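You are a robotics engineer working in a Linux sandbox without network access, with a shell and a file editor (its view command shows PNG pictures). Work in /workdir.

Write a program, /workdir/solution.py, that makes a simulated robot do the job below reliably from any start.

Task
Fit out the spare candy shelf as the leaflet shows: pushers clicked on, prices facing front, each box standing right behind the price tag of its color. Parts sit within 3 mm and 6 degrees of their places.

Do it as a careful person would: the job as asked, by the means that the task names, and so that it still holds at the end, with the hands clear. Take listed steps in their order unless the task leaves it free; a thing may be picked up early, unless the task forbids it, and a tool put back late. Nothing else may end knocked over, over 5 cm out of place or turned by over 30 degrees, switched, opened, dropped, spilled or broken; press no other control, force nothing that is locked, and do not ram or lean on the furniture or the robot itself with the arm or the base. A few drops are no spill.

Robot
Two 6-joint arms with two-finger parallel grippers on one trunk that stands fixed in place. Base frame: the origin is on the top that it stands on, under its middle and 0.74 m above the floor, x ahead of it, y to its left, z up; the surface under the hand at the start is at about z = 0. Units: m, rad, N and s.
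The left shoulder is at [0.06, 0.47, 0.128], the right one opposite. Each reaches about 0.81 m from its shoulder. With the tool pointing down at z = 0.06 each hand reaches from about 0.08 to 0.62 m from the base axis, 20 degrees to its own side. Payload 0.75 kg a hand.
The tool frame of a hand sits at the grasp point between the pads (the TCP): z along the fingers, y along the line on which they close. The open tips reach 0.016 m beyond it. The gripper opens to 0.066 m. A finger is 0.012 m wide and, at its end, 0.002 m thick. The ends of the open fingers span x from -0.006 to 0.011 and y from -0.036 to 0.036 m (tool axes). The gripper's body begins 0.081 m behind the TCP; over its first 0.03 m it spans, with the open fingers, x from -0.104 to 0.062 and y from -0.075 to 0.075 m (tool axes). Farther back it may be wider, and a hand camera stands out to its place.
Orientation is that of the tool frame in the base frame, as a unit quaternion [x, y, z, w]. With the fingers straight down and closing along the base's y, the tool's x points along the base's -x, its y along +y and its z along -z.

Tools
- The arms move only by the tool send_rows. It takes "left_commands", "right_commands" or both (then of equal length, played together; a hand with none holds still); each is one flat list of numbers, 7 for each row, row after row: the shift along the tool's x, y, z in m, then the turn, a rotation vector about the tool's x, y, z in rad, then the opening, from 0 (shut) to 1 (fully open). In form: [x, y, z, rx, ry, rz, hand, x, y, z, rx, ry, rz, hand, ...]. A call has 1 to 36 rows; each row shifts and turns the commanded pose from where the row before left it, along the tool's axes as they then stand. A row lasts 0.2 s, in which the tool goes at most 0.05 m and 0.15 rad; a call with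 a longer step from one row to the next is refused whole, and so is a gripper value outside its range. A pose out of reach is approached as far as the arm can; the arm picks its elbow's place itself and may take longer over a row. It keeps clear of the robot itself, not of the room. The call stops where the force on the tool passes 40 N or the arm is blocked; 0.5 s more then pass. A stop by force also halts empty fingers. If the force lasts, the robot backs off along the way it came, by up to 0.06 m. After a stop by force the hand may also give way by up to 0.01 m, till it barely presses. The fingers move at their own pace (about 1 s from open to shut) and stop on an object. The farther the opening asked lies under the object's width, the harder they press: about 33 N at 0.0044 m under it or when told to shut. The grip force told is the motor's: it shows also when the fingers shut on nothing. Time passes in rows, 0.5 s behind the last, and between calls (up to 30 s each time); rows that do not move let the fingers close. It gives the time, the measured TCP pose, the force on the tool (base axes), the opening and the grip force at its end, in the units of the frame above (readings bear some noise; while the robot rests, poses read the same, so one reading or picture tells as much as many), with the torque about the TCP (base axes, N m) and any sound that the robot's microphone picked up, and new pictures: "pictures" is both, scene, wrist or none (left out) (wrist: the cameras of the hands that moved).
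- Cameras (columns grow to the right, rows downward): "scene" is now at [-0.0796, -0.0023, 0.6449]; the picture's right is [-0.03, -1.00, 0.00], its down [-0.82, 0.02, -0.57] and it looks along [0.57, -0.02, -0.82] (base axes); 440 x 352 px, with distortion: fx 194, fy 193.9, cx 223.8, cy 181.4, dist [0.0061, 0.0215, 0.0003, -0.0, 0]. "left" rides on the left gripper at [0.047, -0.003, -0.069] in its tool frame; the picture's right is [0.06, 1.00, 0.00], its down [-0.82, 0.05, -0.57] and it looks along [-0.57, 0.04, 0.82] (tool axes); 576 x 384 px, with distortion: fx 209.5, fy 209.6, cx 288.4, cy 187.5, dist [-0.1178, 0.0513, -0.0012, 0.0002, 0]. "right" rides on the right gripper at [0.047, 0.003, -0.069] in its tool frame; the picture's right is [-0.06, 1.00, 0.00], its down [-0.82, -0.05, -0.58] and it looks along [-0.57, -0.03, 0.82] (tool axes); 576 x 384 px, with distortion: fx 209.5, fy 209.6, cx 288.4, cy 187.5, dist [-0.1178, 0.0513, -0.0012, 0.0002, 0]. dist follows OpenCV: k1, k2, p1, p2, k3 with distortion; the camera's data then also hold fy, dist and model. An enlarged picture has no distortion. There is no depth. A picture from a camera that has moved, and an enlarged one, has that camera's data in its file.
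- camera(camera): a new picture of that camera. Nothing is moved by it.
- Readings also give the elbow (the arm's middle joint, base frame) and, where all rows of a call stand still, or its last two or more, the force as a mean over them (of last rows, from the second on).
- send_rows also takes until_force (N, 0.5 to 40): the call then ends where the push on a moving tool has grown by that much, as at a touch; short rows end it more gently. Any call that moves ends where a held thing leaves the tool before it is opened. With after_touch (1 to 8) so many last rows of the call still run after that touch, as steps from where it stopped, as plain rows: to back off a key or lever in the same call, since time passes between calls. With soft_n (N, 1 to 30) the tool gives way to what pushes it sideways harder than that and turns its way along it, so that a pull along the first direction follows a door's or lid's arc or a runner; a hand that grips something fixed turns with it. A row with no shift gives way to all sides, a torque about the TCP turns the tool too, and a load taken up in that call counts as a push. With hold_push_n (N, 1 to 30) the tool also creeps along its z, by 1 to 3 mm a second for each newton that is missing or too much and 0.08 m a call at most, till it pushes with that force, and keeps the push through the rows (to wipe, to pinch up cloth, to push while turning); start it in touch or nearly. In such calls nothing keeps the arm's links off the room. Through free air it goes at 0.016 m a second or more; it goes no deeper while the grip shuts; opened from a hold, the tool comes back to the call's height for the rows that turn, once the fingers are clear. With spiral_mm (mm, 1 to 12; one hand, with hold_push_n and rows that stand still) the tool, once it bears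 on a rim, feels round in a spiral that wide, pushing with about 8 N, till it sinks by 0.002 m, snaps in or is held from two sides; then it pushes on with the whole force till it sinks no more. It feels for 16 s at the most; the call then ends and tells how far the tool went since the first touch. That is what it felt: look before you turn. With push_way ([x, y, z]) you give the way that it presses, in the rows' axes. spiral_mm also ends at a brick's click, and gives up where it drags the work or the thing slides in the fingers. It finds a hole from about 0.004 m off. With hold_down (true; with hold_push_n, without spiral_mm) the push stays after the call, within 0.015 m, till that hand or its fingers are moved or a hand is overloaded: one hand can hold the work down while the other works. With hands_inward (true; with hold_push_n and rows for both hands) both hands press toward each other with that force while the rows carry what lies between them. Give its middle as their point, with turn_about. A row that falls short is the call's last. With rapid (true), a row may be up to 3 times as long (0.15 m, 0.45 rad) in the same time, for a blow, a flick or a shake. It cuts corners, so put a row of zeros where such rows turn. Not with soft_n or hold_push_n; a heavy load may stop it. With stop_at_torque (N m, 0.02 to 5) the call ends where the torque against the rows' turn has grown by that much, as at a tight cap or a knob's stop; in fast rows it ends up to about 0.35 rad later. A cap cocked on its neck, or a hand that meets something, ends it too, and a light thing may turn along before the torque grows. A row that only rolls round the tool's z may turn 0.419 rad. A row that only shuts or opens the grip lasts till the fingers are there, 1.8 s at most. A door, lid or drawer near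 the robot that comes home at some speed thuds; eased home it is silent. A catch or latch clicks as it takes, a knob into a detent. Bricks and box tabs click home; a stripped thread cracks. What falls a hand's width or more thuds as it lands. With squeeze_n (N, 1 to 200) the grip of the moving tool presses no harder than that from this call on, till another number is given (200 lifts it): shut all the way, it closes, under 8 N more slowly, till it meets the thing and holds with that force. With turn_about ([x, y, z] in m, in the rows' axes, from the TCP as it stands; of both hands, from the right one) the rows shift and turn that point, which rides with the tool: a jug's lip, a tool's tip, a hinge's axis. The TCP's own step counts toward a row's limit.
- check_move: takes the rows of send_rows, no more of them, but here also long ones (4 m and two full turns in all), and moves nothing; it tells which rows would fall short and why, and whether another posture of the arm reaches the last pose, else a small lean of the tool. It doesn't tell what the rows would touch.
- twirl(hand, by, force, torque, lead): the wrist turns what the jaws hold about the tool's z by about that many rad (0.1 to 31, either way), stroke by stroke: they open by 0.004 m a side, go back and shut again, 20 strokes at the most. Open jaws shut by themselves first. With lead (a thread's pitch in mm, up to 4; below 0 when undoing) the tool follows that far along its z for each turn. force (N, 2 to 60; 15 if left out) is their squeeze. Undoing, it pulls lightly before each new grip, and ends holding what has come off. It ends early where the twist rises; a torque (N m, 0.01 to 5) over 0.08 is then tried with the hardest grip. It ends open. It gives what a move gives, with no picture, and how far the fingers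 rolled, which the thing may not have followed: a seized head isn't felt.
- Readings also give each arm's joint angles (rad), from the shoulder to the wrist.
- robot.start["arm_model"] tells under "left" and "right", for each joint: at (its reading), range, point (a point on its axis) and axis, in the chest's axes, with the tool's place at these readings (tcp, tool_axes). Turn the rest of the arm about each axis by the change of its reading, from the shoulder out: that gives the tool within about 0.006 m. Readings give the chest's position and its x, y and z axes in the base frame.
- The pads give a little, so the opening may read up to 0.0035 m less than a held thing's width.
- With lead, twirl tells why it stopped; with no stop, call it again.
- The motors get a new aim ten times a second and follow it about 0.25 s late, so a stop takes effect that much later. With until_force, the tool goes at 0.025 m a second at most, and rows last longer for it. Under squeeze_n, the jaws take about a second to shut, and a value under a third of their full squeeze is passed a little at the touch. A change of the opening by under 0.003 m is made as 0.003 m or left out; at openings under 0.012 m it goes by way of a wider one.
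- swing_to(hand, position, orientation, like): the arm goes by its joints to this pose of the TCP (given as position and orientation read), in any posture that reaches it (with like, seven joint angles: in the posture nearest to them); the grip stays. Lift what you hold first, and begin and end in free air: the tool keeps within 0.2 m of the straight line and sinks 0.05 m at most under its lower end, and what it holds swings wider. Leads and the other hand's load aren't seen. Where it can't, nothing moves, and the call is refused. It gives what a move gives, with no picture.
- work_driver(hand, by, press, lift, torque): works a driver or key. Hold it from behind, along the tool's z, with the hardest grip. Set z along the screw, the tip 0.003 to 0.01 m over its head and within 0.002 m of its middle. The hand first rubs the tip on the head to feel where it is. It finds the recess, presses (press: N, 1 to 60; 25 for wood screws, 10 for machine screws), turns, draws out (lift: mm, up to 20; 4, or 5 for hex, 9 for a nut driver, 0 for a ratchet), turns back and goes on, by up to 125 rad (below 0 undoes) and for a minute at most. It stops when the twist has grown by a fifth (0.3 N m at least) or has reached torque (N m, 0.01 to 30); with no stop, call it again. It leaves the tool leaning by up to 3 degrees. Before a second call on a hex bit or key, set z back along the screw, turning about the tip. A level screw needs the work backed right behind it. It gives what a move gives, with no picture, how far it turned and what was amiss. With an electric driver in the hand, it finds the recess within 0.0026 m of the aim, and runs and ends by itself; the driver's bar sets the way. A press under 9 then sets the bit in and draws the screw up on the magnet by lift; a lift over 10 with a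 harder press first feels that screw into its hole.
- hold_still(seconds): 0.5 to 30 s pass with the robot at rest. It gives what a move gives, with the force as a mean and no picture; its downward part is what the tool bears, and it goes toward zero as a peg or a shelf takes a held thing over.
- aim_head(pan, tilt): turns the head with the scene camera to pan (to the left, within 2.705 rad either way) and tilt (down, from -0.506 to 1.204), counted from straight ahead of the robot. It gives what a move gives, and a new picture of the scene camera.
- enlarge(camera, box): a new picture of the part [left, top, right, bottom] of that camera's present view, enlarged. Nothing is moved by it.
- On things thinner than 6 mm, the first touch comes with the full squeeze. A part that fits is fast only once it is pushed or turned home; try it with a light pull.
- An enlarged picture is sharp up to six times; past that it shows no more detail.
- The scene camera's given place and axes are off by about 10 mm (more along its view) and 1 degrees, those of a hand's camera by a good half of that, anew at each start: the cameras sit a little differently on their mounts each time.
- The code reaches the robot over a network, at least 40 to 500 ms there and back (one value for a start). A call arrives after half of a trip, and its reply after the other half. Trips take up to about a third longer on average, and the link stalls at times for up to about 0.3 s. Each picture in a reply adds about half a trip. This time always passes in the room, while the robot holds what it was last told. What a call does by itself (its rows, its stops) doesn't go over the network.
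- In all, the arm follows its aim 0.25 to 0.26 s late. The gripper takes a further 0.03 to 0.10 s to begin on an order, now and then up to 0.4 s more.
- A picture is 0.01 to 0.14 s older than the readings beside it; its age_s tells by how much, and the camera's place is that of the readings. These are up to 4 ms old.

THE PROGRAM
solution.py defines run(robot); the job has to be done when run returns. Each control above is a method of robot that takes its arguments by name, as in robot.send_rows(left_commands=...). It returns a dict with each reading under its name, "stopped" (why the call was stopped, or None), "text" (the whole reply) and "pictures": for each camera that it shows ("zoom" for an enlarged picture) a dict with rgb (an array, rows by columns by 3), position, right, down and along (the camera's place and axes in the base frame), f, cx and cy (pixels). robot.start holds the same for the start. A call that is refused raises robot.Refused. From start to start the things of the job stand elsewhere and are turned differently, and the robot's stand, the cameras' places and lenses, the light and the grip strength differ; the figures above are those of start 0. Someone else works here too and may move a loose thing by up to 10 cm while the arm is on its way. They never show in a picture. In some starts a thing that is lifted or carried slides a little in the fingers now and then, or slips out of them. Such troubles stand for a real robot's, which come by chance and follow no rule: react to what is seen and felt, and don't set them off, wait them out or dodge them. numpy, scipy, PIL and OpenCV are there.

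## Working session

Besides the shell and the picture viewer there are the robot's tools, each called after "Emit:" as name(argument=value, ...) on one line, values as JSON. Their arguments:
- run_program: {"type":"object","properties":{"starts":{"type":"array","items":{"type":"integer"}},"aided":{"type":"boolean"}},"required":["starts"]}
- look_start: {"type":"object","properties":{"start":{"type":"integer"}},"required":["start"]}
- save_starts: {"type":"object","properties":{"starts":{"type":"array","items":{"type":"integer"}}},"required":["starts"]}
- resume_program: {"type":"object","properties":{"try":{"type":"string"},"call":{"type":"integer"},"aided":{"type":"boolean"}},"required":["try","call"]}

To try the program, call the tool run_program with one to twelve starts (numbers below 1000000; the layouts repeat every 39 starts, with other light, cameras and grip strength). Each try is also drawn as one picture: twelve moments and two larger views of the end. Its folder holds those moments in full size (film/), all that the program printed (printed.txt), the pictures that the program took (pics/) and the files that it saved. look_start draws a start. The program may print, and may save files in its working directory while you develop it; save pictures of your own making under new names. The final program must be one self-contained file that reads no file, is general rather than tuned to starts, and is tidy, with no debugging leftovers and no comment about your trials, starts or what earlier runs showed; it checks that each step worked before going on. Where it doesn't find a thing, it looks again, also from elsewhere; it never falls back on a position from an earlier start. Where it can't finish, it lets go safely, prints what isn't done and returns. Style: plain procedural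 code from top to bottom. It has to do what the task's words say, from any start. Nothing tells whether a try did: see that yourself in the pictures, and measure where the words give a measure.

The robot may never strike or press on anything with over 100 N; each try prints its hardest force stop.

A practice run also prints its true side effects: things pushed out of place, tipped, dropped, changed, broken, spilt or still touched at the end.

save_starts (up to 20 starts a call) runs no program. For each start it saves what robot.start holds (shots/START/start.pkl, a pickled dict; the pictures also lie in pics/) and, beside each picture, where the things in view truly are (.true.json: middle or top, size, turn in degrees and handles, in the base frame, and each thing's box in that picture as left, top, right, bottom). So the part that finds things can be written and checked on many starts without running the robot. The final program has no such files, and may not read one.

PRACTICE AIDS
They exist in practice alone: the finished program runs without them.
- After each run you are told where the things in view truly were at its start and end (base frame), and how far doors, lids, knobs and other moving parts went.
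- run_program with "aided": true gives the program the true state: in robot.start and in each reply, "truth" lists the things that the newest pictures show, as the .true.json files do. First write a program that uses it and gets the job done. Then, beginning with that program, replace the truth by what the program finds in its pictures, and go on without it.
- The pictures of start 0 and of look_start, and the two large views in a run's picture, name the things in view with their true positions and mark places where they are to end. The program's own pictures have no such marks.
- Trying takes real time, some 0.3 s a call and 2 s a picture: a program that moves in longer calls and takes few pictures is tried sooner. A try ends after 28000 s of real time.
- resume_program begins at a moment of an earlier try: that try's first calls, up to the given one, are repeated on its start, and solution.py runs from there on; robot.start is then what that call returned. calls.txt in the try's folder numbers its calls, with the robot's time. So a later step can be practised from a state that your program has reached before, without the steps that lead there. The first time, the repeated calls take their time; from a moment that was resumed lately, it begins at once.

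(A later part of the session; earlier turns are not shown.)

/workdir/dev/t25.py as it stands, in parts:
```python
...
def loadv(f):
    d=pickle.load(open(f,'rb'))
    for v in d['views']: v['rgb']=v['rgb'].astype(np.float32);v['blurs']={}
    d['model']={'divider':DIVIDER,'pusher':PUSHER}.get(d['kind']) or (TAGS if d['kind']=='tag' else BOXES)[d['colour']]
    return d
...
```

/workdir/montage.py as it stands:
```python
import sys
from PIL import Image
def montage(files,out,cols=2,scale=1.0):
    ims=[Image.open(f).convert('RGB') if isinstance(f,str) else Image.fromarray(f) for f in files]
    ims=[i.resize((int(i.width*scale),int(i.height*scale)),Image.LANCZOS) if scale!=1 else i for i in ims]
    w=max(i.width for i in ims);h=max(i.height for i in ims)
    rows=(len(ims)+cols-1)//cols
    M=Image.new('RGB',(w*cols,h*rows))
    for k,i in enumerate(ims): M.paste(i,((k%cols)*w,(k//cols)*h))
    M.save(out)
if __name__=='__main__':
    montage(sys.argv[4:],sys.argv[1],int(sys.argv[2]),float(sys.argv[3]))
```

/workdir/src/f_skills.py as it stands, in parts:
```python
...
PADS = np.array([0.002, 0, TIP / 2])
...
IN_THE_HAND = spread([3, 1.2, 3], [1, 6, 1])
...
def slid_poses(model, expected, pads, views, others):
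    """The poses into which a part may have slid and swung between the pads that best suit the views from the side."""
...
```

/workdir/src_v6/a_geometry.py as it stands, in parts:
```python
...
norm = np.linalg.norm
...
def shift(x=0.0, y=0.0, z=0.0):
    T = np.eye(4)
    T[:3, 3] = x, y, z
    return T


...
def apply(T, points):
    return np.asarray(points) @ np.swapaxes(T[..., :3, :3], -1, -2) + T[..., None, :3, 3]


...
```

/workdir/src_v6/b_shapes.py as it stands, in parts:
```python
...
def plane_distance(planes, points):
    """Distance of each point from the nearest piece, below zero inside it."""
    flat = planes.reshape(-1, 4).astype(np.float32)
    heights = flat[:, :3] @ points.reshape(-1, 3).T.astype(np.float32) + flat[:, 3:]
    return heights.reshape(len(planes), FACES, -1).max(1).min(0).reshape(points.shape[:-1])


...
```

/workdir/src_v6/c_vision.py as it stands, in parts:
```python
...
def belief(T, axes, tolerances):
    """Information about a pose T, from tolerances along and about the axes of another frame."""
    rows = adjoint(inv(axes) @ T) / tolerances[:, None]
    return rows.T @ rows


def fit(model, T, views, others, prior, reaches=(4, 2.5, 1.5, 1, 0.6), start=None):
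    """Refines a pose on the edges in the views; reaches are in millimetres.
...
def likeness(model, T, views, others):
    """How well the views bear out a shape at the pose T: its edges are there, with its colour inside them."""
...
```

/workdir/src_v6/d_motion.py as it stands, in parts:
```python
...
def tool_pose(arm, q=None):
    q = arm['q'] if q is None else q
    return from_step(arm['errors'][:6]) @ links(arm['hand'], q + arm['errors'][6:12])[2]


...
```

```bash
cd /workdir && cat src/e_find.py; cat src/z_debug.py; cat build.py; cat dev/t42.py dev/t25.py
```

```text
# ---------------------------------------------------------------- looking

CLEAR_RAY = unit(np.array([0, -0.37, 1]))
GROUNDED = spread([15, 15, 1], [0.7, 0.7, 10])
SLIDING = spread([8, 8, 0.02], [0.01, 0.01, 3])
FLIPS = np.array([np.eye(4), turn(2, np.pi), turn(0, np.pi), turn(1, np.pi)])
PLAIN = 0.1


def camera_pose(world, camera):
    return world['scene'] if camera == 'scene' else tool_pose(world['arms'][camera]) @ camera_mount(world['arms'][camera])


def all_balls(world):
    return np.concatenate([robot_balls(arm) for arm in world['arms'].values()])


def enlarged(world, camera, box):
    picture = world['robot'].enlarge(camera=camera, box=[float(edge) for edge in box])['pictures']['zoom']
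    return make_view(picture, camera_pose(world, camera), all_balls(world))


def look(world, camera, points, margin=0.012):
    """An enlarged view of the room round these points."""
    lens = world['robot'].start['pictures'][camera]
    size = np.array(lens['rgb'].shape[1::-1])
    local = apply(inv(camera_pose(world, camera)), points)
    local[:, 2] = np.maximum(local[:, 2], 0.03)
    flat = np.clip(local[:, :2] / local[:, 2:], -1.3, 1.3)
    square = (flat ** 2).sum(1, keepdims=True)
    uv = flat * (1 + lens['dist'][0] * square + lens['dist'][1] * square ** 2) * lens['f'] + [lens['cx'], lens['cy']]
    rim = margin * lens['f'] / np.median(local[:, 2])
    low, high = np.clip(uv.min(0) - rim, 0, size), np.clip(uv.max(0) + rim, 0, size)
    half = size / 2 * np.clip(((high - low) / size).max(), 1 / 6, 0.85)
    middle = np.clip((low + high) / 2, half, size - half)
    return enlarged(world, camera, [*(middle - half), *(middle + half)])


def table_view(world):
    """The whole table from the head, joined from enlarged pictures."""
    lens = world['robot'].start['pictures']['scene']
    width, height = lens['rgb'].shape[1::-1]
    corner = np.array([0.03 * width, 0.15 * height])
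    picture = dict(rgb=np.zeros((int(1.9 * height), int(2.8 * width), 3), np.float32), f=3 * lens['f'],
                   cx=3 * (lens['cx'] - corner[0]), cy=3 * (lens['cy'] - corner[1]))
    view = make_view(picture, world['scene'], all_balls(world))
    for place in itertools.product(range(3), range(2)):
        low = corner + np.array(place) * [width, height] * 0.305
        tile = enlarged(world, 'scene', [*low, *(low + np.array([width, height]) / 3)])
        scale = view['f'] / tile['f']
        cv2.warpAffine(tile['rgb'][3:-3, 3:-3], np.c_[np.eye(2) * scale, view['centre'] - scale * (tile['centre'] - 3)],
                       view['rgb'].shape[1::-1], view['rgb'], cv2.INTER_LINEAR, cv2.BORDER_TRANSPARENT)
    return view


def within_reach(view):
    """The pixels that show the table where the arms can work."""
    height, width = view['rgb'].shape[:2]
    ground = at_height(view, np.mgrid[:width, :height].T.astype(float), 0.03)
    return (ground[..., 0] > 0.02) & (ground[..., 0] < 0.64) & (abs(ground[..., 1]) < 0.56)


def level(T):
    return shift(*T[:2, 3]) @ turn(2, np.arctan2(T[1, 0], T[0, 0]))


def fit_shelf(guesses, view, others, tolerances, reaches):
    """The best fit of the shelf that these guesses lead to, and the share of its edges that were found."""
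    fits = [fit(SHELF, T, [view], others, belief(T, T, tolerances), reaches)[:2] for T in guesses]
    return max(fits, key=lambda result: result[1], default=(None, 0))


def find_shelf(world, view, tolerances, least):
    """The shelf's pose as the head sees it with at least that share of its edges, or None."""
    patch = cv2.morphologyEx(((stain(view, 'grey') > 0.5) & within_reach(view)).astype(np.uint8), cv2.MORPH_CLOSE, np.ones((9, 9)))
    depth = cv2.distanceTransform(np.pad(patch, 1), cv2.DIST_L2, 3)[1:-1, 1:-1]
    others = obstacles(world)[len(SHELF['planes']):]
    for uv in peaks(depth, 60, 0, 6):
        poses = shift(*at_height(view, uv, 0.01)[:2]) @ turn(2, np.arange(-60, 61, 3) * DEG)
        guesses = search(SHELF, poses, view, brightness(view, 0), others, 0.14, 0.004, 4)
        T, share = fit_shelf(guesses, view, others, tolerances, (8, 6, 4, 3, 2, 1.5))
        if share > 0.35:
            guesses = [level(T) @ shift(x * MM, y * MM, T[2, 3]) for x in (-8, 0, 8) for y in LANES]
            T = fit_shelf([T] + guesses, view, others, tolerances, (6, 4, 3, 2, 1.5))[0]
            T, share = fit_shelf([T], look(world, 'scene', apply(T, SHELF['corners'])), others, tolerances, (4, 2.5, 1.5, 1, 0.6))
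            if share > least:
                return T
    return None


def follow_shelf(world):
    """Looks where the shelf stands now. What has been set into it goes along."""
    shelf, others = world['shelf'], obstacles(world)[len(SHELF['planes']):]
    view = look(world, 'scene', apply(shelf, SHELF['corners']), 0.03)
    T, share = fit_shelf([shelf], view, others, SLIDING, (2, 1.2, 0.8, 0.6))
    if share < 0.6:
        guesses = search(SHELF, shelf @ turn(2, np.arange(-12, 13) * DEG), view, brightness(view, 0), others, 0.04, 0.002, 4)
        T, share = fit_shelf([T] + guesses, view, others, SLIDING, (3, 2, 1.2, 0.8, 0.6))
    note('    shelf %.2f' % share, st(inv(shelf) @ T)[[0, 1, 5]])  #dbg
    if share < 0.4:
        T = find_shelf(world, table_view(world), SLIDING, 0.5)
    if T is None:
        raise RuntimeError('the shelf is not to be seen')
    world['shelf'] = level(T)
    for part in world['parts']:
        if part['place']:
            part['pose'] = world['shelf'] @ inv(shelf) @ part['pose']


def leaflet_match(view, T):
    """How well a view, from -1 to 1, shows the leaflet's pictures where they belong if it stands at the pose T."""
    y, z = np.meshgrid(np.arange(-205, 206, 5), np.arange(5, 261, 5))
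    ink = sum(darkness * (abs(y - across) < width / 2) * (abs(z - up) < height / 2)
              for across, up, width, height, darkness in LEAFLET_PICTURES)
    face = cv2.GaussianBlur(sample(brightness(view, 1), pixels(view, apply(T, np.dstack([LEAFLET_LEAN * z, y, z]) * MM))), (0, 0), 1.5)
    return float(unit((ink.mean() - ink).ravel()) @ unit((face - face.mean()).ravel()))


def find_leaflet(world, view):
    """Looks where the leaflet stands, unless the head's view still shows it where it was."""
    if world['leaflet'] is not None and leaflet_match(view, world['leaflet']) > 0.7:
        return
    others, guesses = placed(SHELF, world['shelf']), []
    for x, y in itertools.product(np.arange(0.2, 0.71, 0.1), np.arange(-0.4, 0.41, 0.1)):
        poses = shift(x, y) @ turn(2, np.arange(-30, 31, 3) * DEG)
        for image in (stain(view, 'white'), 3 * brightness(view, 2)):
            guesses += search(LEAFLET, poses, view, image, others, 0.055, 0.005, 1)
    fits = [fit(LEAFLET, T, [view], others, belief(T, T, spread([30, 30, 1], [0.2, 0.5, 6])), (12, 8, 5, 3, 2))[0] for T in guesses]
    match, T = ranked([(0, None)] + [(leaflet_match(view, T), T) for T in fits])[0]
    note('leaflet %.2f' % match)  #dbg
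    if match > 0.62:
        world['leaflet'] = T


def read_leaflet(world):
    """The colours from left to right in the leaflet's picture of the finished shelf from above, or None."""
    panel = np.array([[(LEAFLET_LEAN * z, y, z) for y in np.arange(-0.04, -0.205, -0.001)] for z in np.arange(0.005, 0.08, 0.001)])
    panel = apply(world['leaflet'], panel.reshape(-1, 3))
    view = look(world, 'scene', panel)
    uv = pixels(view, panel).reshape(75, -1, 2)
    amounts = {colour: (sample(stain(view, colour), uv) > 0.6).sum(0) for colour in TINTS}
    if min(amount.sum() for amount in amounts.values()) < 60:
        return None
    return sorted(amounts, key=lambda colour: np.convolve(amounts[colour], np.ones(20), 'same').argmax())


def unexplained(world, part, view):
    """The pixels in reach that show neither the leaflet, nor another part, nor the robot."""
    known = outline_mask(LEAFLET, world['leaflet'], view, 2).astype(np.uint8)
    for other in world['parts']:
        if other is not part and other['pose'] is not None:
            known |= outline_mask(other['model'], other['pose'], view, 2)
    for ball in moved(inv(view['T']), view['balls']):
        if ball[2] > 0.2:
            cv2.circle(known, project(view, ball[:3]).astype(int).tolist(), int((ball[3] + 0.015) * view['f'] / ball[2]), 1, -1)
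    return within_reach(view) & (known == 0)


def changes(part, view):
    """The pixels of the head's view that have changed since it last showed the part; all of them, if it never did."""
    if part['backdrop'] is None:
        return np.ones(view['rgb'].shape[:2], bool)
    change = np.log((blurred(view, 1) + 20) / (part['backdrop'] + np.float32(20)))
    return norm(change - np.median(change[::5, ::5], (0, 1)), axis=2) > 0.17


def has_room(world, part, T):
    """Can the part be at the pose T, without reaching into anything or being one with another part?"""
    model = part['model']
    points = apply(T, model['points'])
    twins = [other['pose'] for other in world['parts'] if other is not part and other['model'] is model and other['pose'] is not None]
    return (min(plane_distance(obstacles(world, part), points).min(), points[:, 2].min() + 0.003) > -0.003
            and all(np.median(plane_distance(placed(model, twin), points)) > 0.004 for twin in twins))


def standing_poses(world, part, view):
    """Where the head's view may show a part standing beside the shelf as it was laid out: pairs of likeness and pose."""
    model, others = part['model'], obstacles(world, part)
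    free = unexplained(world, part, view) & ~outline_mask(SHELF, world['shelf'], view, 2)
    if model is DIVIDER:
        guesses = line_guesses(view, free, [TRAY_FLOOR + 0.058], [0])
    else:
        guesses = blob_guesses(model, model['rests'][:2 if model is PUSHER else 1], view, blobs(model, view, free, 6), others)
    return [(score, T) for score, T in best_poses(model, guesses, [view], others, GROUNDED) if has_room(world, part, T)]


def note_found(part, T):
    if part['kind'] != 'pusher' and T[0, 0] < 0:
        T = T @ turn(2, np.pi)
    part.update(pose=T, unread=part['kind'] == 'tag' or (part['kind'] == 'box' and part['fallen']))


def doubt(world, part):
    """Gives up a part's pose. The head alone isn't trusted again about that spot."""
    world['doubted'].append(middle_of(part['model'], part['pose']))
    part.update(pose=None, backdrop=None)


def read_print(world, part, view):
    """Tells by its print which side of a tag or box is the front and, if it has fallen, which is the top."""
    model, arm = part['model'], holder(world, part)
    middle = shift(*model['middle'])
    for flip in (middle @ FLIPS @ inv(middle))[:4 if part['fallen'] else 2] if part['unread'] else []:
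        busy, purity = print_bands(model, part_pose(world, part) @ flip, view, obstacles(world, part))
        if part['kind'] == 'tag':
            right = busy[1] > PLAIN and (not part['fallen'] or busy[2] > 2.2 * busy[0])
        else:
            right = (purity[0] - purity[2]) * (-1 if model is BOXES['green'] else 1) > 0.1
        if right:
            note('   read', part['name'], busy * 100, purity * 100, np.diag(flip))  #dbg
            part.update(pose=part['pose'] @ flip, unread=False)
            if arm:
                arm['grip'] = arm['grip'] @ flip
            return


def survey(world, view):
    """Follows the loose parts that are still about where they were, and looks for the rest."""
    loose = [part for part in world['parts'] if not part['place']]
    backdrop = blurred(view, 1).astype(np.uint8)
    for part in loose:
        if part['pose'] is not None and changes(part, view)[outline_mask(part['model'], part['pose'], view, 2)].mean() > 0.05:
            found = best_poses(part['model'], [part['pose']], [view], obstacles(world, part), GROUNDED)
            part['pose'] = found[0][1] if found and found[0][0] > 0.46 and not part['fallen'] else None
    for part in sorted(loose, key=lambda part: -part['model']['size']) * 2:
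        for score, T in standing_poses(world, part, view)[:1] if part['pose'] is None and not part['fallen'] else []:
            if score > 0.52 and all(norm(middle_of(part['model'], T) - spot) > 0.012 for spot in world['doubted']):
                note_found(part, T)
    for part in loose:
        if part['pose'] is not None:
            part['backdrop'] = backdrop
            if not part['fallen']:
                read_print(world, part, view)


# ---------------------------------------------------------------- learning where the hands truly are

ERROR_SIZES = np.r_[spread([20, 20, 4], [0.3, 0.3, 1.5]), np.array([0.7, 0.4, 0.4, 2.5, 1.5, 2.5]) * DEG, spread([3, 3, 8], 0.5)]
SIGHTS = [(0, 15, 0, 0.3), (-25, 30, -80, 0.27), (-20, 45, -150, 0.25), (0, 45, -40, 0.32), (25, 25, 60, 0.24),
          (-30, 35, 130, 0.26), (-50, 30, 30, 0.24), (0, 10, 0, 0.22), (20, 40, -120, 0.25), (-60, 45, -100, 0.22),
          (10, 35, 150, 0.22), (30, 45, 10, 0.26), (-40, 15, 90, 0.28), (40, 30, -60, 0.22)]


def sighting(world, arm, target, bearing, lean, roll, distance):
    """Joint angles at which the hand's camera sees the target past the fingers, or None. Angles are in degrees."""
    way = target - SHOULDER[arm['hand']]
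    mirror = SIDE[arm['hand']] * DEG
    R = turn(2, np.arctan2(way[1], way[0]) + bearing * mirror) @ turn(1, -lean * DEG) @ DOWN @ turn(2, roll * mirror)
    q = joints_for(arm, shift(*target) @ R @ shift(*-apply(arm['mount'], [CLEAR_RAY * distance])[0]))
    return q if joint_room(q) > 0 and clearance(world, arm, q[None], False)[0] > 0.03 else None


def sight_shelf(world, arm, wide):
    """Where the hand's camera sees the shelf, and the weights of that measure; None if it doesn't."""
    shelf, others = world['shelf'], obstacles(world)[len(SHELF['planes']):]
    view = enlarged(world, arm['hand'], [60, 0, 516, 280] if wide else [110, 0, 466, 200])
    guesses = search(SHELF, shelf @ turn(2, np.arange(-8, 9, 2) * DEG), view, brightness(view, 0), others, 0.06 if wide else 0.03, 0.004, 3)
    shifts = [(-8, 0), (8, 0)] + [(0, LANES[0]), (0, LANES[2])] * wide
    guesses += [T @ shift(x * MM, y * MM) for T in guesses[:1] for x, y in shifts] + [shelf]
    fits = [fit(SHELF, T, [view], others, belief(T, T, spread(20, 5)), (10, 8, 6, 4, 3, 2)) for T in guesses]
    T = max(fits, key=lambda result: result[1] - 2 * norm(result[0][:3, 3] - shelf[:3, 3]))[0]
    T, share, information = fit(SHELF, T, [view], others, belief(T, T, spread(20, 5)), (2, 1.5, 1, 0.6))
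    note('   sight %.2f' % share, st(inv(shelf) @ T))  #dbg
    if share < 0.5 or norm(T[:3, 3] - shelf[:3, 3]) > (0.07 if wide else 0.035):
        return None
    return inv(view['T']) @ T, np.linalg.cholesky(inv(inv(information) + np.diag(spread(0.1, 0.04) ** 2))).T


def sights_misfit(errors, arm, shelf, sights):
    trial = dict(arm, errors=errors)
    return np.concatenate([weight @ to_step(inv(tool_pose(trial, q) @ camera_mount(trial) @ seen) @ shelf)
                           for q, seen, weight in sights] + [errors / ERROR_SIZES])


def calibrate(world, arm, first):
    """Looks at the shelf from several sides and fits the arm's errors to where it shows. True if that worked."""
    follow_shelf(world)
    sights, tried = [], 0
    arm['errors'] = np.r_[world['arms'][OTHER[arm['hand']]]['errors'][:2], np.zeros(16)]
    for sight in SIGHTS[first:] + SIGHTS[:first]:
        q = sighting(world, arm, world['shelf'][:3, 3], *sight)
        if q is not None and tried - len(sights) < 3:
            travel(world, arm, q)
            seen, tried = sight_shelf(world, arm, not sights), tried + 1
            if seen:
                more = sights + [(arm['q'], *seen)]
                result = least_squares(sights_misfit, arm['errors'], x_scale=ERROR_SIZES, method='lm', args=(arm, world['shelf'], more))
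                if np.sqrt(np.mean(result.fun ** 2)) < 4.5:
                    sights, arm['errors'] = more, result.x
    travel(world, arm, PARKED)
    note('calibrated', len(sights), tried, np.sqrt(np.mean(sights_misfit(arm['errors'], arm, world['shelf'], sights) ** 2)), arm['errors'][:3] * 1000, CLOCK[0])  #dbg
    return len(sights) >= max(4, tried - 2)


# ---------------------------------------------------------------- seeking a part that is lost

def look_down(world, spot, radius, views):
    """A view of a spot from the nearer hand that can get over it, far from where these views were taken; None if neither can."""
    for arm in sorted(world['arms'].values(), key=lambda arm: norm(SHOULDER[arm['hand']] - spot)):
        sights = world['chance'].uniform([-80, 0, -120], [60, 45, 120], (30, 3))
        choices = [q for q in (sighting(world, arm, spot, *sight, 0.17 + 0.8 * radius) for sight in sights) if q is not None]
        if choices:
            eyes = (tool_pose(arm, np.array(choices)) @ camera_mount(arm))[:, :3, 3]
            set_grip(world, arm, OPENING)
            travel(world, arm, choices[np.argmax(sum(norm(eyes - view['T'][:3, 3], axis=1) for view in views))])
            return look(world, arm['hand'], spot[None], radius)
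    return None


def lying_poses(world, part, view, head, hints):
    """Poses of a part, however it lies, that a hand's view bears out, the best first."""
    model, others = part['model'], obstacles(world, part)
    if model is DIVIDER:
        new = cv2.dilate(changes(part, head).astype(np.float32), np.ones((13, 13)))
        poses = line_guesses(view, within_reach(view), (0.005, 0.022, 0.042, 0.062), np.arange(-90, 91, 30) * DEG)
        poses = [T for T in poses if sample(new, pixels(head, apply(T, model['points'][::12]))[None]).mean() > 0.6]
        guesses = search(model, poses, view, brightness(view, 2), others, 0.003, 0.003, 40) if poses else []
    else:
        guesses = blob_guesses(model, leaning_poses(model), view, blobs(model, view, unexplained(world, part, view), 2), others)
    poses = []
    for _, T in best_poses(model, hints + guesses, [view], others, spread(25, 20)):
        if has_room(world, part, T) and all(plane_distance(placed(model, pose), apply(T, model['corners'])).max() > 0.002 for pose in poses):
            poses.append(T)
    return poses[:12]


def borne_out(world, part, poses, views, head):
    """The poses, refined, with a score of how well the hands' views and the head's bear them out. A tilted one needs more proof."""
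    model, others, results = part['model'], obstacles(world, part), []
    for _, T in best_poses(model, poses, views + [head], others, spread(8, 8), 0):
        scores = [best_poses(model, [T], [view], others, spread(0.5, 0.2), 0)[0][0] for view in views + [head]]
        tilted = all(rest[2, :3] @ T[2, :3] < np.cos(10 * DEG) for rest in model['rests'])
        if has_room(world, part, T):
            results.append((min(scores[:-1]) + scores[-1] / 2 - 0.13 * tilted, T))
    dbg(world, 'seek', part, ranked(results)[0][1] if results else np.eye(4), views, ' '.join(f'{s:.2f} {st(T)}' for s, T in ranked(results)[:2]))  #dbg
    return ranked(results)


def seek(world, part, head):
    """Looks for a part with the hands' cameras, from two sides: where the head sees something new or like it, then all over."""
    model, free = part['model'], unexplained(world, part, head) & changes(part, head)
    hints = [T for score, T in standing_poses(world, part, head)[:1] if score > 0.36]
    news = peaks(cv2.GaussianBlur(free * 1.0, (0, 0), 30), 70, 0.01, 3) if model is DIVIDER else blobs(model, head, free, 2)
    near = model['size'] / 2 + 0.025
    spots = [middle_of(model, T) for T in hints if not part['fallen']] + [at_height(head, uv, 0.02) for uv in news] + world['doubted'][-1:]
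    for spot, radius in [(spot, near) for spot in spots] + [(spot, 0.14) for spot in apply(world['shelf'], np.outer((0, 0.28, -0.28), Y))]:
        note('SEEK', part['name'], spot * 1000)  #dbg
        views, poses = [], hints
        while len(views) < 2:
            view = look_down(world, spot, radius, views)
            found = borne_out(world, part, poses + lying_poses(world, part, view, head, poses), views + [view], head) if view else []
            if not found or found[0][0] < (0.62 if views else 0.5):
                break
            views, poses = views + [view], [T for _, T in found[:8]]
            spot, radius = middle_of(model, poses[0]), near
        else:
            part.update(fallen=part['fallen'] or poses[0][2, 2] < 0.95, backdrop=blurred(head, 1).astype(np.uint8))
            note_found(part, poses[0])
            for view in views:
                read_print(world, part, view)
            return


import pickle
from PIL import Image
np.set_printoptions(precision=1, suppress=True, linewidth=200)
CLOCK = [0, 0]
def note(*a):
    with open('log.txt', 'a') as f: print(*a, file=f)
def st(T):
    s = to_step(T); return np.r_[s[:3] * 1000, s[3:] / DEG]
def extra(reply):
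    return {k: v for k, v in reply.items() if not (k.startswith(('left_', 'right_', 'chest', 'head', 'left joints', 'right joints')) or k in ('stopped', 'text', 'clock', 'truth', 'pictures'))} or ''
class Spy:
    def __init__(self, robot): self.robot = robot; self.start = robot.start; self.Refused = robot.Refused
    def __getattr__(self, name):
        def call(**k):
            r = getattr(self.robot, name)(**k); CLOCK[0] = r.get('clock', CLOCK[0]); CLOCK[1] += 1
            if name == 'send_rows' and (r['stopped'] or extra(r)): note('  !! call', CLOCK[1], CLOCK[0], r['stopped'], extra(r))
            return r
        return call
def draw(model, T, view, others=(), img=None):
    if img is None: img = view['rgb'].astype(np.uint8)
    e = seen_edges(model, T, view, others)
    if len(e['uv']) < 2: return img
    off, q = find_edges(model, view, e, 2)
    for uv, o, qq in zip(e['uv'], off, q):
        c = (0, 255, 0) if qq > 0.3 and abs(o) < 1 else (255, 255, 0) if qq > 0.3 else (255, 0, 255)
        cv2.circle(img, tuple(np.round(uv * 16).astype(int).tolist()), 12, c, -1, cv2.LINE_AA, 4)
    return img
def dbg(world, tag, part, T, views, text):
    name = '%04d_%s' % (CLOCK[1], tag)
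    note('  ', name, part['name'], text, CLOCK[0])
    if not views: return
    ims = [draw(part['model'], T, v, obstacles(world, part)) for v in views]
    Image.fromarray(np.hstack([np.pad(i, ((0, 384 - len(i)), (0, 0), (0, 0))) if len(i) <= 384 else i for i in ims])).save(name + '.jpg', quality=90)
    if tag == 'seek' or part['fallen'] or (tag == 'grip' and (part['kind'] == 'divider' or CLOCK[1] % 5 == 0)): pickle.dump(dict(T=T, kind=part['kind'], colour=part['model']['colour'], shelf=world['shelf'], others=obstacles(world, part), rest=obstacles(world)[len(SHELF['planes']):],
                     arms={h: {k: v for k, v in a.items() if k != 'part'} | dict(holds=a['part'] is part) for h, a in world['arms'].items()},
                     views=[dict(rgb=v['rgb'].astype(np.uint8), f=v['f'], centre=v['centre'], T=v['T'], balls=v['balls']) for v in views]), open(name + '.pkl', 'wb'))
def dbg_survey(world, view):
    img = draw(LEAFLET, world['leaflet'], view)
    for p in world['parts']:
        if p['pose'] is None: note('  MISSING', p['name'])
        else: img = draw(p['model'], part_pose(world, p), view, obstacles(world, p), img)
    Image.fromarray(img).save('%04d_survey.jpg' % CLOCK[1], quality=90)
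    if CLOCK[1] < 80 or any(p['pose'] is None for p in world['parts']): pickle.dump(dict(arms={h: {k: v for k, v in a.items() if k != 'part'} for h, a in world['arms'].items()}, backdrop=next((p['backdrop'] for p in world['parts'] if p['pose'] is None), None), shelf=world['shelf'], leaflet=world['leaflet'], parts=[(p['name'], p['pose'], p['place']) for p in world['parts']],
                     view=dict(rgb=view['rgb'].astype(np.uint8), f=view['f'], centre=view['centre'], T=view['T'], balls=view['balls'])), open('%04d_survey.pkl' % CLOCK[1], 'wb'))
import glob,sys
final='final' in sys.argv
src=''.join(open(f).read() for f in sorted(glob.glob('/workdir/src/[a-%s]_*.py'%('y' if final else 'z'))))
if final: src=''.join(l for l in src.splitlines(True) if not l.rstrip().endswith('#dbg'))
for f in sys.argv[1:]:
    if f.endswith('.py'): src+='\n\n'+open(f).read()
open('/workdir/solution.py','w').write(src);compile(src,'solution.py','exec');print(len(src.splitlines()),'lines')
from t25 import *
import lib,collections
rng=np.random.default_rng(0);R=collections.defaultdict(list)
def grip(d,expected):
    a=[a for a in d['arms'].values() if a['holds']][0];model,views,others=d['model'],d['views'],d['others'];pads=tool_pose(a)@shift(*PADS);results=[]
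    for widely in (False, True):
        for start in slid_poses(model, expected, pads, views, others) if widely else [expected]:
            T = fit(model, start, views, others, belief(start, pads, IN_THE_HAND), (5, 3, 2, 1.2, 0.8, 0.6))[0]
            slid = norm(apply(T, model['corners']) - apply(expected, model['corners']), axis=1).mean()
            results.append((likeness(model, T, views, others) - 2 * slid, T))
        score, T = ranked(results)[0]
        if score > 0.55 and model is not DIVIDER: break
    return score,T
fs=sorted(glob.glob('runs/%s*/*_grip.pkl'%sys.argv[1]));rng.shuffle(fs)
for f in fs:
    d=loadv(f)
    if len(R[d['kind']])>=int(sys.argv[2]):continue
    a=[a for a in d['arms'].values() if a['holds']][0];pads=tool_pose(a)@shift(*PADS)
    s0=likeness(d['model'],d['T'],d['views'],d['others'])
    for amp in (0.3,1):
        e=pads@shift(*rng.uniform(-1,1,3)*[0.014*amp,0.0005,0.014*amp])@turn(1,rng.uniform(-.4,.4)*amp)@inv(pads)@d['T']
        t0=time.time();s,T=grip(d,e)
        err=norm(apply(T,d['model']['corners'])-apply(d['T'],d['model']['corners']),axis=1).max()*1000
        R[d['kind']].append((err,time.time()-t0))
        if err>1.2:print(f[5:],d['kind'],len(d['views']),amp,'true %.2f got %.2f (%.2f) err %.1f'%(s0,s,likeness(d['model'],T,d['views'],d['others']),err),flush=True)
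for k,v in R.items():v=np.array(v);print(k,len(v),(v[:,0]<1.2).mean(),v[:,1].mean())
from t23 import *
import glob
def loadv(f):
    d=pickle.load(open(f,'rb'))
    for v in d['views']: v['rgb']=v['rgb'].astype(np.float32);v['blurs']={}
    d['model']={'divider':DIVIDER,'pusher':PUSHER}.get(d['kind']) or (TAGS if d['kind']=='tag' else BOXES)[d['colour']]
    return d
if __name__=='__main__':
    rows=[]
    for run in ('015_start31','015_start50'):
        best={}
        for f in sorted(glob.glob(f'runs/{run}/*_grip.pkl')):
            d=loadv(f)
            if d['kind'] not in('tag','box'):continue
            m=d['model'];lo,hi=m['corners'].min(0),m['corners'].max(0)
            for v in d['views']:
              for T in (d['T'],d['T']@turn(2,np.pi))[:1+(d['kind']=='box')]:
                g=np.array([(lo[0],y,z) for z in np.linspace(hi[2],0,200) for y in np.linspace(hi[1],lo[1],200)])
                P=apply(T,g);eye=v['T'][:3,3];c=unit(P.mean(0)-eye)@T[:3,0]
                s=c*(~behind_balls(v['balls'],eye,P[::97])).mean()**2
                k=d['kind'],d['colour']
                if s>best.get(k,(0,))[0]:best[k]=s,sample(v['rgb'],pixels(v,P).reshape(200,200,2))
        rows.append(np.hstack([best[k][1] for k in sorted(best)]))
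    w,v=load(sorted(glob.glob('runs/015_start31/*_survey.pkl'))[-1]);r=[]
    for p in sorted(w['parts'][5:],key=lambda p:(p['kind'],p['model']['colour'])):
        m=p['model'];lo,hi=m['corners'].min(0),m['corners'].max(0)
        g=np.array([(lo[0],y,z) for z in np.linspace(hi[2],0,200) for y in np.linspace(hi[1],lo[1],200)])
        r.append(sample(v['rgb'],pixels(v,apply(p['pose'],g)).reshape(200,200,2)))
    cv2.imwrite('m1.png',np.vstack(rows+[np.hstack(r)])[...,::-1])
```

```bash
cd /workdir && cat dev/t23.py | head -30; cat dev/lib.py | head; grep -n "grip\|lower\|NOT IN\|shelf" runs/025_start136/log.txt | sed -n 1,70p | cut -c1-170
```

```text
import sys;sys.path.insert(0,'dev')
from lib import *
exec(open('src/g_main.py').read())
import lib
def note(*a): pass
def dbg(*a): pass
lib.dbg=dbg
lib.note=note
def load(f):
    d=pickle.load(open(f,'rb'));v=d['view'];v['rgb']=v['rgb'].astype(np.float32);v['blurs']={}
    parts=[]
    for n,p,pl in d['parts']:
        kind=n.split()[-1];model={'divider':DIVIDER,'pusher':PUSHER}.get(kind) or (TAGS if kind=='tag' else BOXES)[n.split()[0]]
        q=new_part(n,kind,model);q.update(pose=p,place=pl);parts.append(q)
    return dict(shelf=d['shelf'],leaflet=d['leaflet'],parts=parts,arms={},doubted=[]),v
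if __name__=='__main__':
    ims=[]
    for f in ['45/0291','48/0437','73/0370','60/0287']:
        w,v=load(f'runs/015_start{f}_survey.pkl')
        s=stain(v,'white')
        free = within_reach(v) & ~outline_mask(LEAFLET, w['leaflet'], v, 2) & ~outline_mask(SHELF, w['shelf'], v, 2)
        im=np.hstack([v['rgb'].astype(np.uint8),np.dstack([s*255,s*255*free,s*255*free]).astype(np.uint8)])
        ims.append(cv2.resize(im,None,fx=0.7,fy=0.7,interpolation=cv2.INTER_AREA))
    cv2.imwrite('m1.png',np.vstack(ims)[...,::-1])
import glob as _g
for _f in sorted(_g.glob('/workdir/src/[a-f]_*.py')): exec(compile(open(_f).read(),_f,'exec'))
import pickle,json,time
from montage import montage
np.set_printoptions(precision=2,suppress=True,linewidth=200)
def draw(model,T,view,others=(),img=None,scale=1.5):
    if img is None: img=cv2.resize(view['rgb'].astype(np.uint8),None,fx=scale,fy=scale,interpolation=cv2.INTER_CUBIC)
    e=seen_edges(model,T,view,others)
    if len(e['uv'])<2: return img
    off,q=find_edges(model,view,e,2)
6:    shelf 0.81 [ 0. -0. -0.]
18:    shelf 0.81 [-0. -0. -0.]
32:    shelf 0.81 [-0.  0.  0.]
37:    shelf 0.82 [0. 0. 0.]
41:   0096_grip divider like 0.58 moved [-1.4 -0.9  3.7 -0.2 -1.   0. ] 214.2
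42:    shelf 0.82 [ 0. -0. -0.]
46:   0105_grip divider like 0.59 moved [ 0.4  0.2  0.   0.2  0.  -0.1] 223.9
47:     lower [-0.3  0.2  0.2  0.   0.1] z 45.8 [-1.6  4.2 -0.6] 
48:     lower [-0.3  0.9  0.6  0.2  0.1] z 43.1 [-4.2  9.9 -2.4] 
49:     lower [ 0.2 -0.7  0.7  0.2  0.1] z 41.0 [-3.4  8.9 -1.6] 
50:     lower [ 0.5 -1.   0.6  0.1  0.1] z 39.1 [ 3.1 -5.8  0.5] 
51:     lower [ 0.3 -0.   0.7  0.2  0. ] z 37.6 [ 3.4 -6.7  0.5] 
52:     lower [-0.3  0.2  0.6  0.2 -0. ] z 35.1 [ 3.8 -6.8  0.7] 
53:     lower [-0.3  0.1  0.5  0.2 -0.1] z 32.8 [ 2.6 -6.6  0.7] 
54:     lower [-0.5  0.6  0.5  0.2 -0.1] z 30.3 [ 1.9 -5.2  0.2] 
55:     lower [-0.3 -0.5  0.2  0.1 -0.2] z 29.0 [ 1.4 -4.1  1.2] 
56:     lower [-0.4 -0.5  0.1  0.  -0.2] z 27.3 [ 1.4 -4.3  1.4] 
57:     lower [-0.4 -0.4 -0.   0.  -0.2] z 25.1 [ 1.1 -3.4  1.5] 
58:     lower [ 0.9 -0.5 -0.1 -0.1 -0.2] z 24.9 [ 0.2 -2.3  2. ] 
59:     lower [ 0.5  0.4 -0.1 -0.1 -0.2] z 21.6 [ 0.8 -3.2  1.5] 
60:     lower [ 0.2  0.5 -0.2 -0.  -0.2] z 20.1 [ 0.2 -2.   2.5] 
61:     lower [ 0.4  0.4 -0.2 -0.  -0.2] z 20.1 [-1.2  0.7  3.6] 
62:     lower [ 0.5  0.3 -0.2 -0.  -0.2] z 20.0 [-1.2  0.4  4.5] 
63:    shelf 0.82 [-0.  0. -0.]
67:   0126_grip divider like 0.59 moved [ 6.8  0.6  0.4  0.6  0.1 -0.1] 248.5
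68:   NOT IN [ 8.4  0.1 15.9  0.3 -9.1 -0.1]
69:    shelf 0.81 [-4.2 -0.6  0.9]
73:   0137_grip divider like 0.55 moved [-2.8 -0.9  0.2 -0.3  1.   0.3] 259.8
74:    shelf 0.82 [-0.1  0.   0. ]
78:   0146_grip divider like 0.60 moved [ 0.8  0.2 -0.6 -0.2  0.1 -0.1] 271.4
79:     lower [-0.1  0.8 -0.  -0.2  0.2] z 45.1 [ 1.6 -1.9  1.8] 
80:     lower [-0.1  0.9  0.1 -0.1  0.1] z 43.2 [-0.1 -0.1  1.8] 
81:     lower [ 0.7 -0.2 -0.1 -0.2  0.1] z 41.3 [-0.1 -1.2  1.4] 
82:     lower [-1.   0.   0.1 -0.2  0.1] z 38.7 [ 1.2 -1.3  1.1] 
83:     lower [-0.5 -0.1 -0.  -0.2  0. ] z 38.4 [-0.7  0.1  1.2] 
84:     lower [-0.5 -0.1 -0.  -0.2 -0. ] z 38.1 [-1.1  0.8  1.9] 
85:     lower [ 0.1 -0.5 -0.1 -0.2 -0. ] z 37.2 [-2.   2.4  2.8] 
86:     lower [ 0.4 -0.8 -0.3 -0.2 -0.1] z 36.8 [ 0.3 -2.1  3.9] 
87:     lower [ 1.  -0.5 -0.3 -0.2 -0. ] z 35.9 [ 0.8 -3.7  3.7] 
88:     lower [ 1.6 -0.7 -0.3 -0.3  0. ] z 35.2 [ 1.5 -1.4  3.2] 
89:     lower [ 1.   0.1 -0.2 -0.3  0.1] z 32.8 [ 3.  -3.9  3.6] 
90:     lower [ 0.4  0.7 -0.2 -0.3  0.2] z 30.5 [ 3.1 -4.   3.5] 
91:     lower [ 0.1  0.7 -0.3 -0.3  0.1] z 28.0 [ 2.5 -3.1  3.8] 
92:     lower [-0.3  0.7 -0.2 -0.2  0.1] z 25.2 [0.1 2.1 3.2] 
93:     lower [ 0.2  0.1 -0.2 -0.2  0. ] z 23.3 [0.  2.6 3.2] 
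94:     lower [-0.1  0.4  0.  -0.1 -0. ] z 20.8 [-0.7  4.9  2.3] 
95:     lower [-0.1  0.5  0.2 -0.1  0.1] z 18.7 [-1.7  6.9  1.9] 
96:    shelf 0.80 [-0. -0. -0.]
100:   0167_grip divider like 0.59 moved [ -2.7   0.6  -1.5   0.2 -11.6   0. ] 296.5
101:   NOT IN [-12.6   0.1  13.    0.4   2.5   0.1]
102:    shelf 0.81 [ 8.4  1.3 -1.5]
106:   0177_grip divider like 0.65 moved [-0.1  0.9 -0.  -0.4 -1.   0.4] 307.2
107:    shelf 0.82 [0.1 0.  0. ]
111:   0186_grip divider like 0.57 moved [ 0.6 -1.1 -0.2 -0.3  0.  -0.5] 319.8
112:     lower [0.2 0.4 0.1 0.1 0.8] z 45.2 [-1.3  5.  -0.9] 
113:     lower [ 0.4 -0.9 -0.1 -0.   0.8] z 45.0 [-0.2  2.4  0.7] 
114:     lower [ 0.3 -0.4  0.1  0.   0.8] z 43.4 [-2.4  5.1 -0.7] 
115:     lower [ 0.2 -0.8  0.2  0.1  0.7] z 40.8 [-1.7  5.3 -0.1] 
116:     lower [-1.   1.2  0.4  0.2  0.6] z 37.2 [ 3.  -6.4  0.1] 
117:     lower [-0.4  0.2  0.1  0.1  0.6] z 35.3 [ 2.2 -4.8  0.8] 
118:     lower [-0.1  0.2  0.1  0.   0.6] z 34.5 [-1.7  4.9 -0. ] 
119:     lower [-0.5  0.5  0.3  0.1  0.5] z 31.5 [-1.9  6.5 -0.6] 
120:     lower [-0.1  0.3  0.5  0.2  0.6] z 29.5 [-3.6  9.6 -1.4] 
121:     lower [ 0.3 -0.1  0.5  0.1  0.6] z 29.0 [-2.4  8.1 -0.6] 
122:     lower [ 0.1 -0.3  0.3  0.1  0.4] z 27.0 [ 2.1 -4.3  0.5] 
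123:     lower [-0.  -0.2  0.3  0.1  0.3] z 25.8 [ 1.4 -5.3  0.4] 
124:     lower [ 0.3 -0.1  0.1  0.1  0.2] z 23.7 [ 1.8 -6.2  0.3] 
125:     lower [ 0.  -0.3 -0.1  0.1  0. ] z 21.8 [ 1.6 -4.2  1. ] 
126:     lower [-0.  -0.2 -0.2  0.1 -0. ] z 20.0 [ 1.1 -4.6  1.2] 
127:     lower [ 0.4 -0.5 -0.3  0.1 -0.1] z 19.5 [ 1.2 -4.6  3.8] 
```

```bash
cd /workdir && cat > dev/t70.py <<'E'
from t25 import *
import lib,collections
from multiprocessing import Pool
def cands(f):
    d=loadv(f)
    if d['kind']!='divider' : return None
    a=[a for a in d['arms'].values() if a['holds']][0];model,views,others=d['model'],d['views'],d['others'];pads=tool_pose(a)@shift(*PADS)
    expected=tool_pose(a)@a['grip'];R=[]
    for k,(start,re) in enumerate([(expected,(2,1.2,0.8,0.6)),(expected,(5,3,2,1.2,0.8,0.6))]+[(s,(5,3,2,1.2,0.8,0.6)) for s in slid_poses(model, expected, pads, views, others)]):
        T = fit(model, start, views, others, belief(start, pads, IN_THE_HAND), re)[0]
        slid = norm(apply(T, model['corners']) - apply(expected, model['corners']), axis=1).mean()
        R.append((k,likeness(model,T,views,others),slid*1000,plane_distance(others,apply(T,model['points'])).min()*1000,T))
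    return f,R,d['T'],expected,d['shelf']
if __name__=='__main__':
    fs=sorted(glob.glob('runs/025*/*_grip.pkl'))+sorted(glob.glob('runs/023*/*_grip.pkl'))
    with Pool(4) as p: out=[o for o in p.map(cands,fs) if o]
    pickle.dump(out,open('/tmp/t70.pkl','wb'))
E
nproc; cd /workdir && time PYTHONPATH=$PYTHONPATH:dev python3 dev/t70.py
```

```text
2
real	3m30.556s
user	6m49.239s
sys	0m2.911s
```

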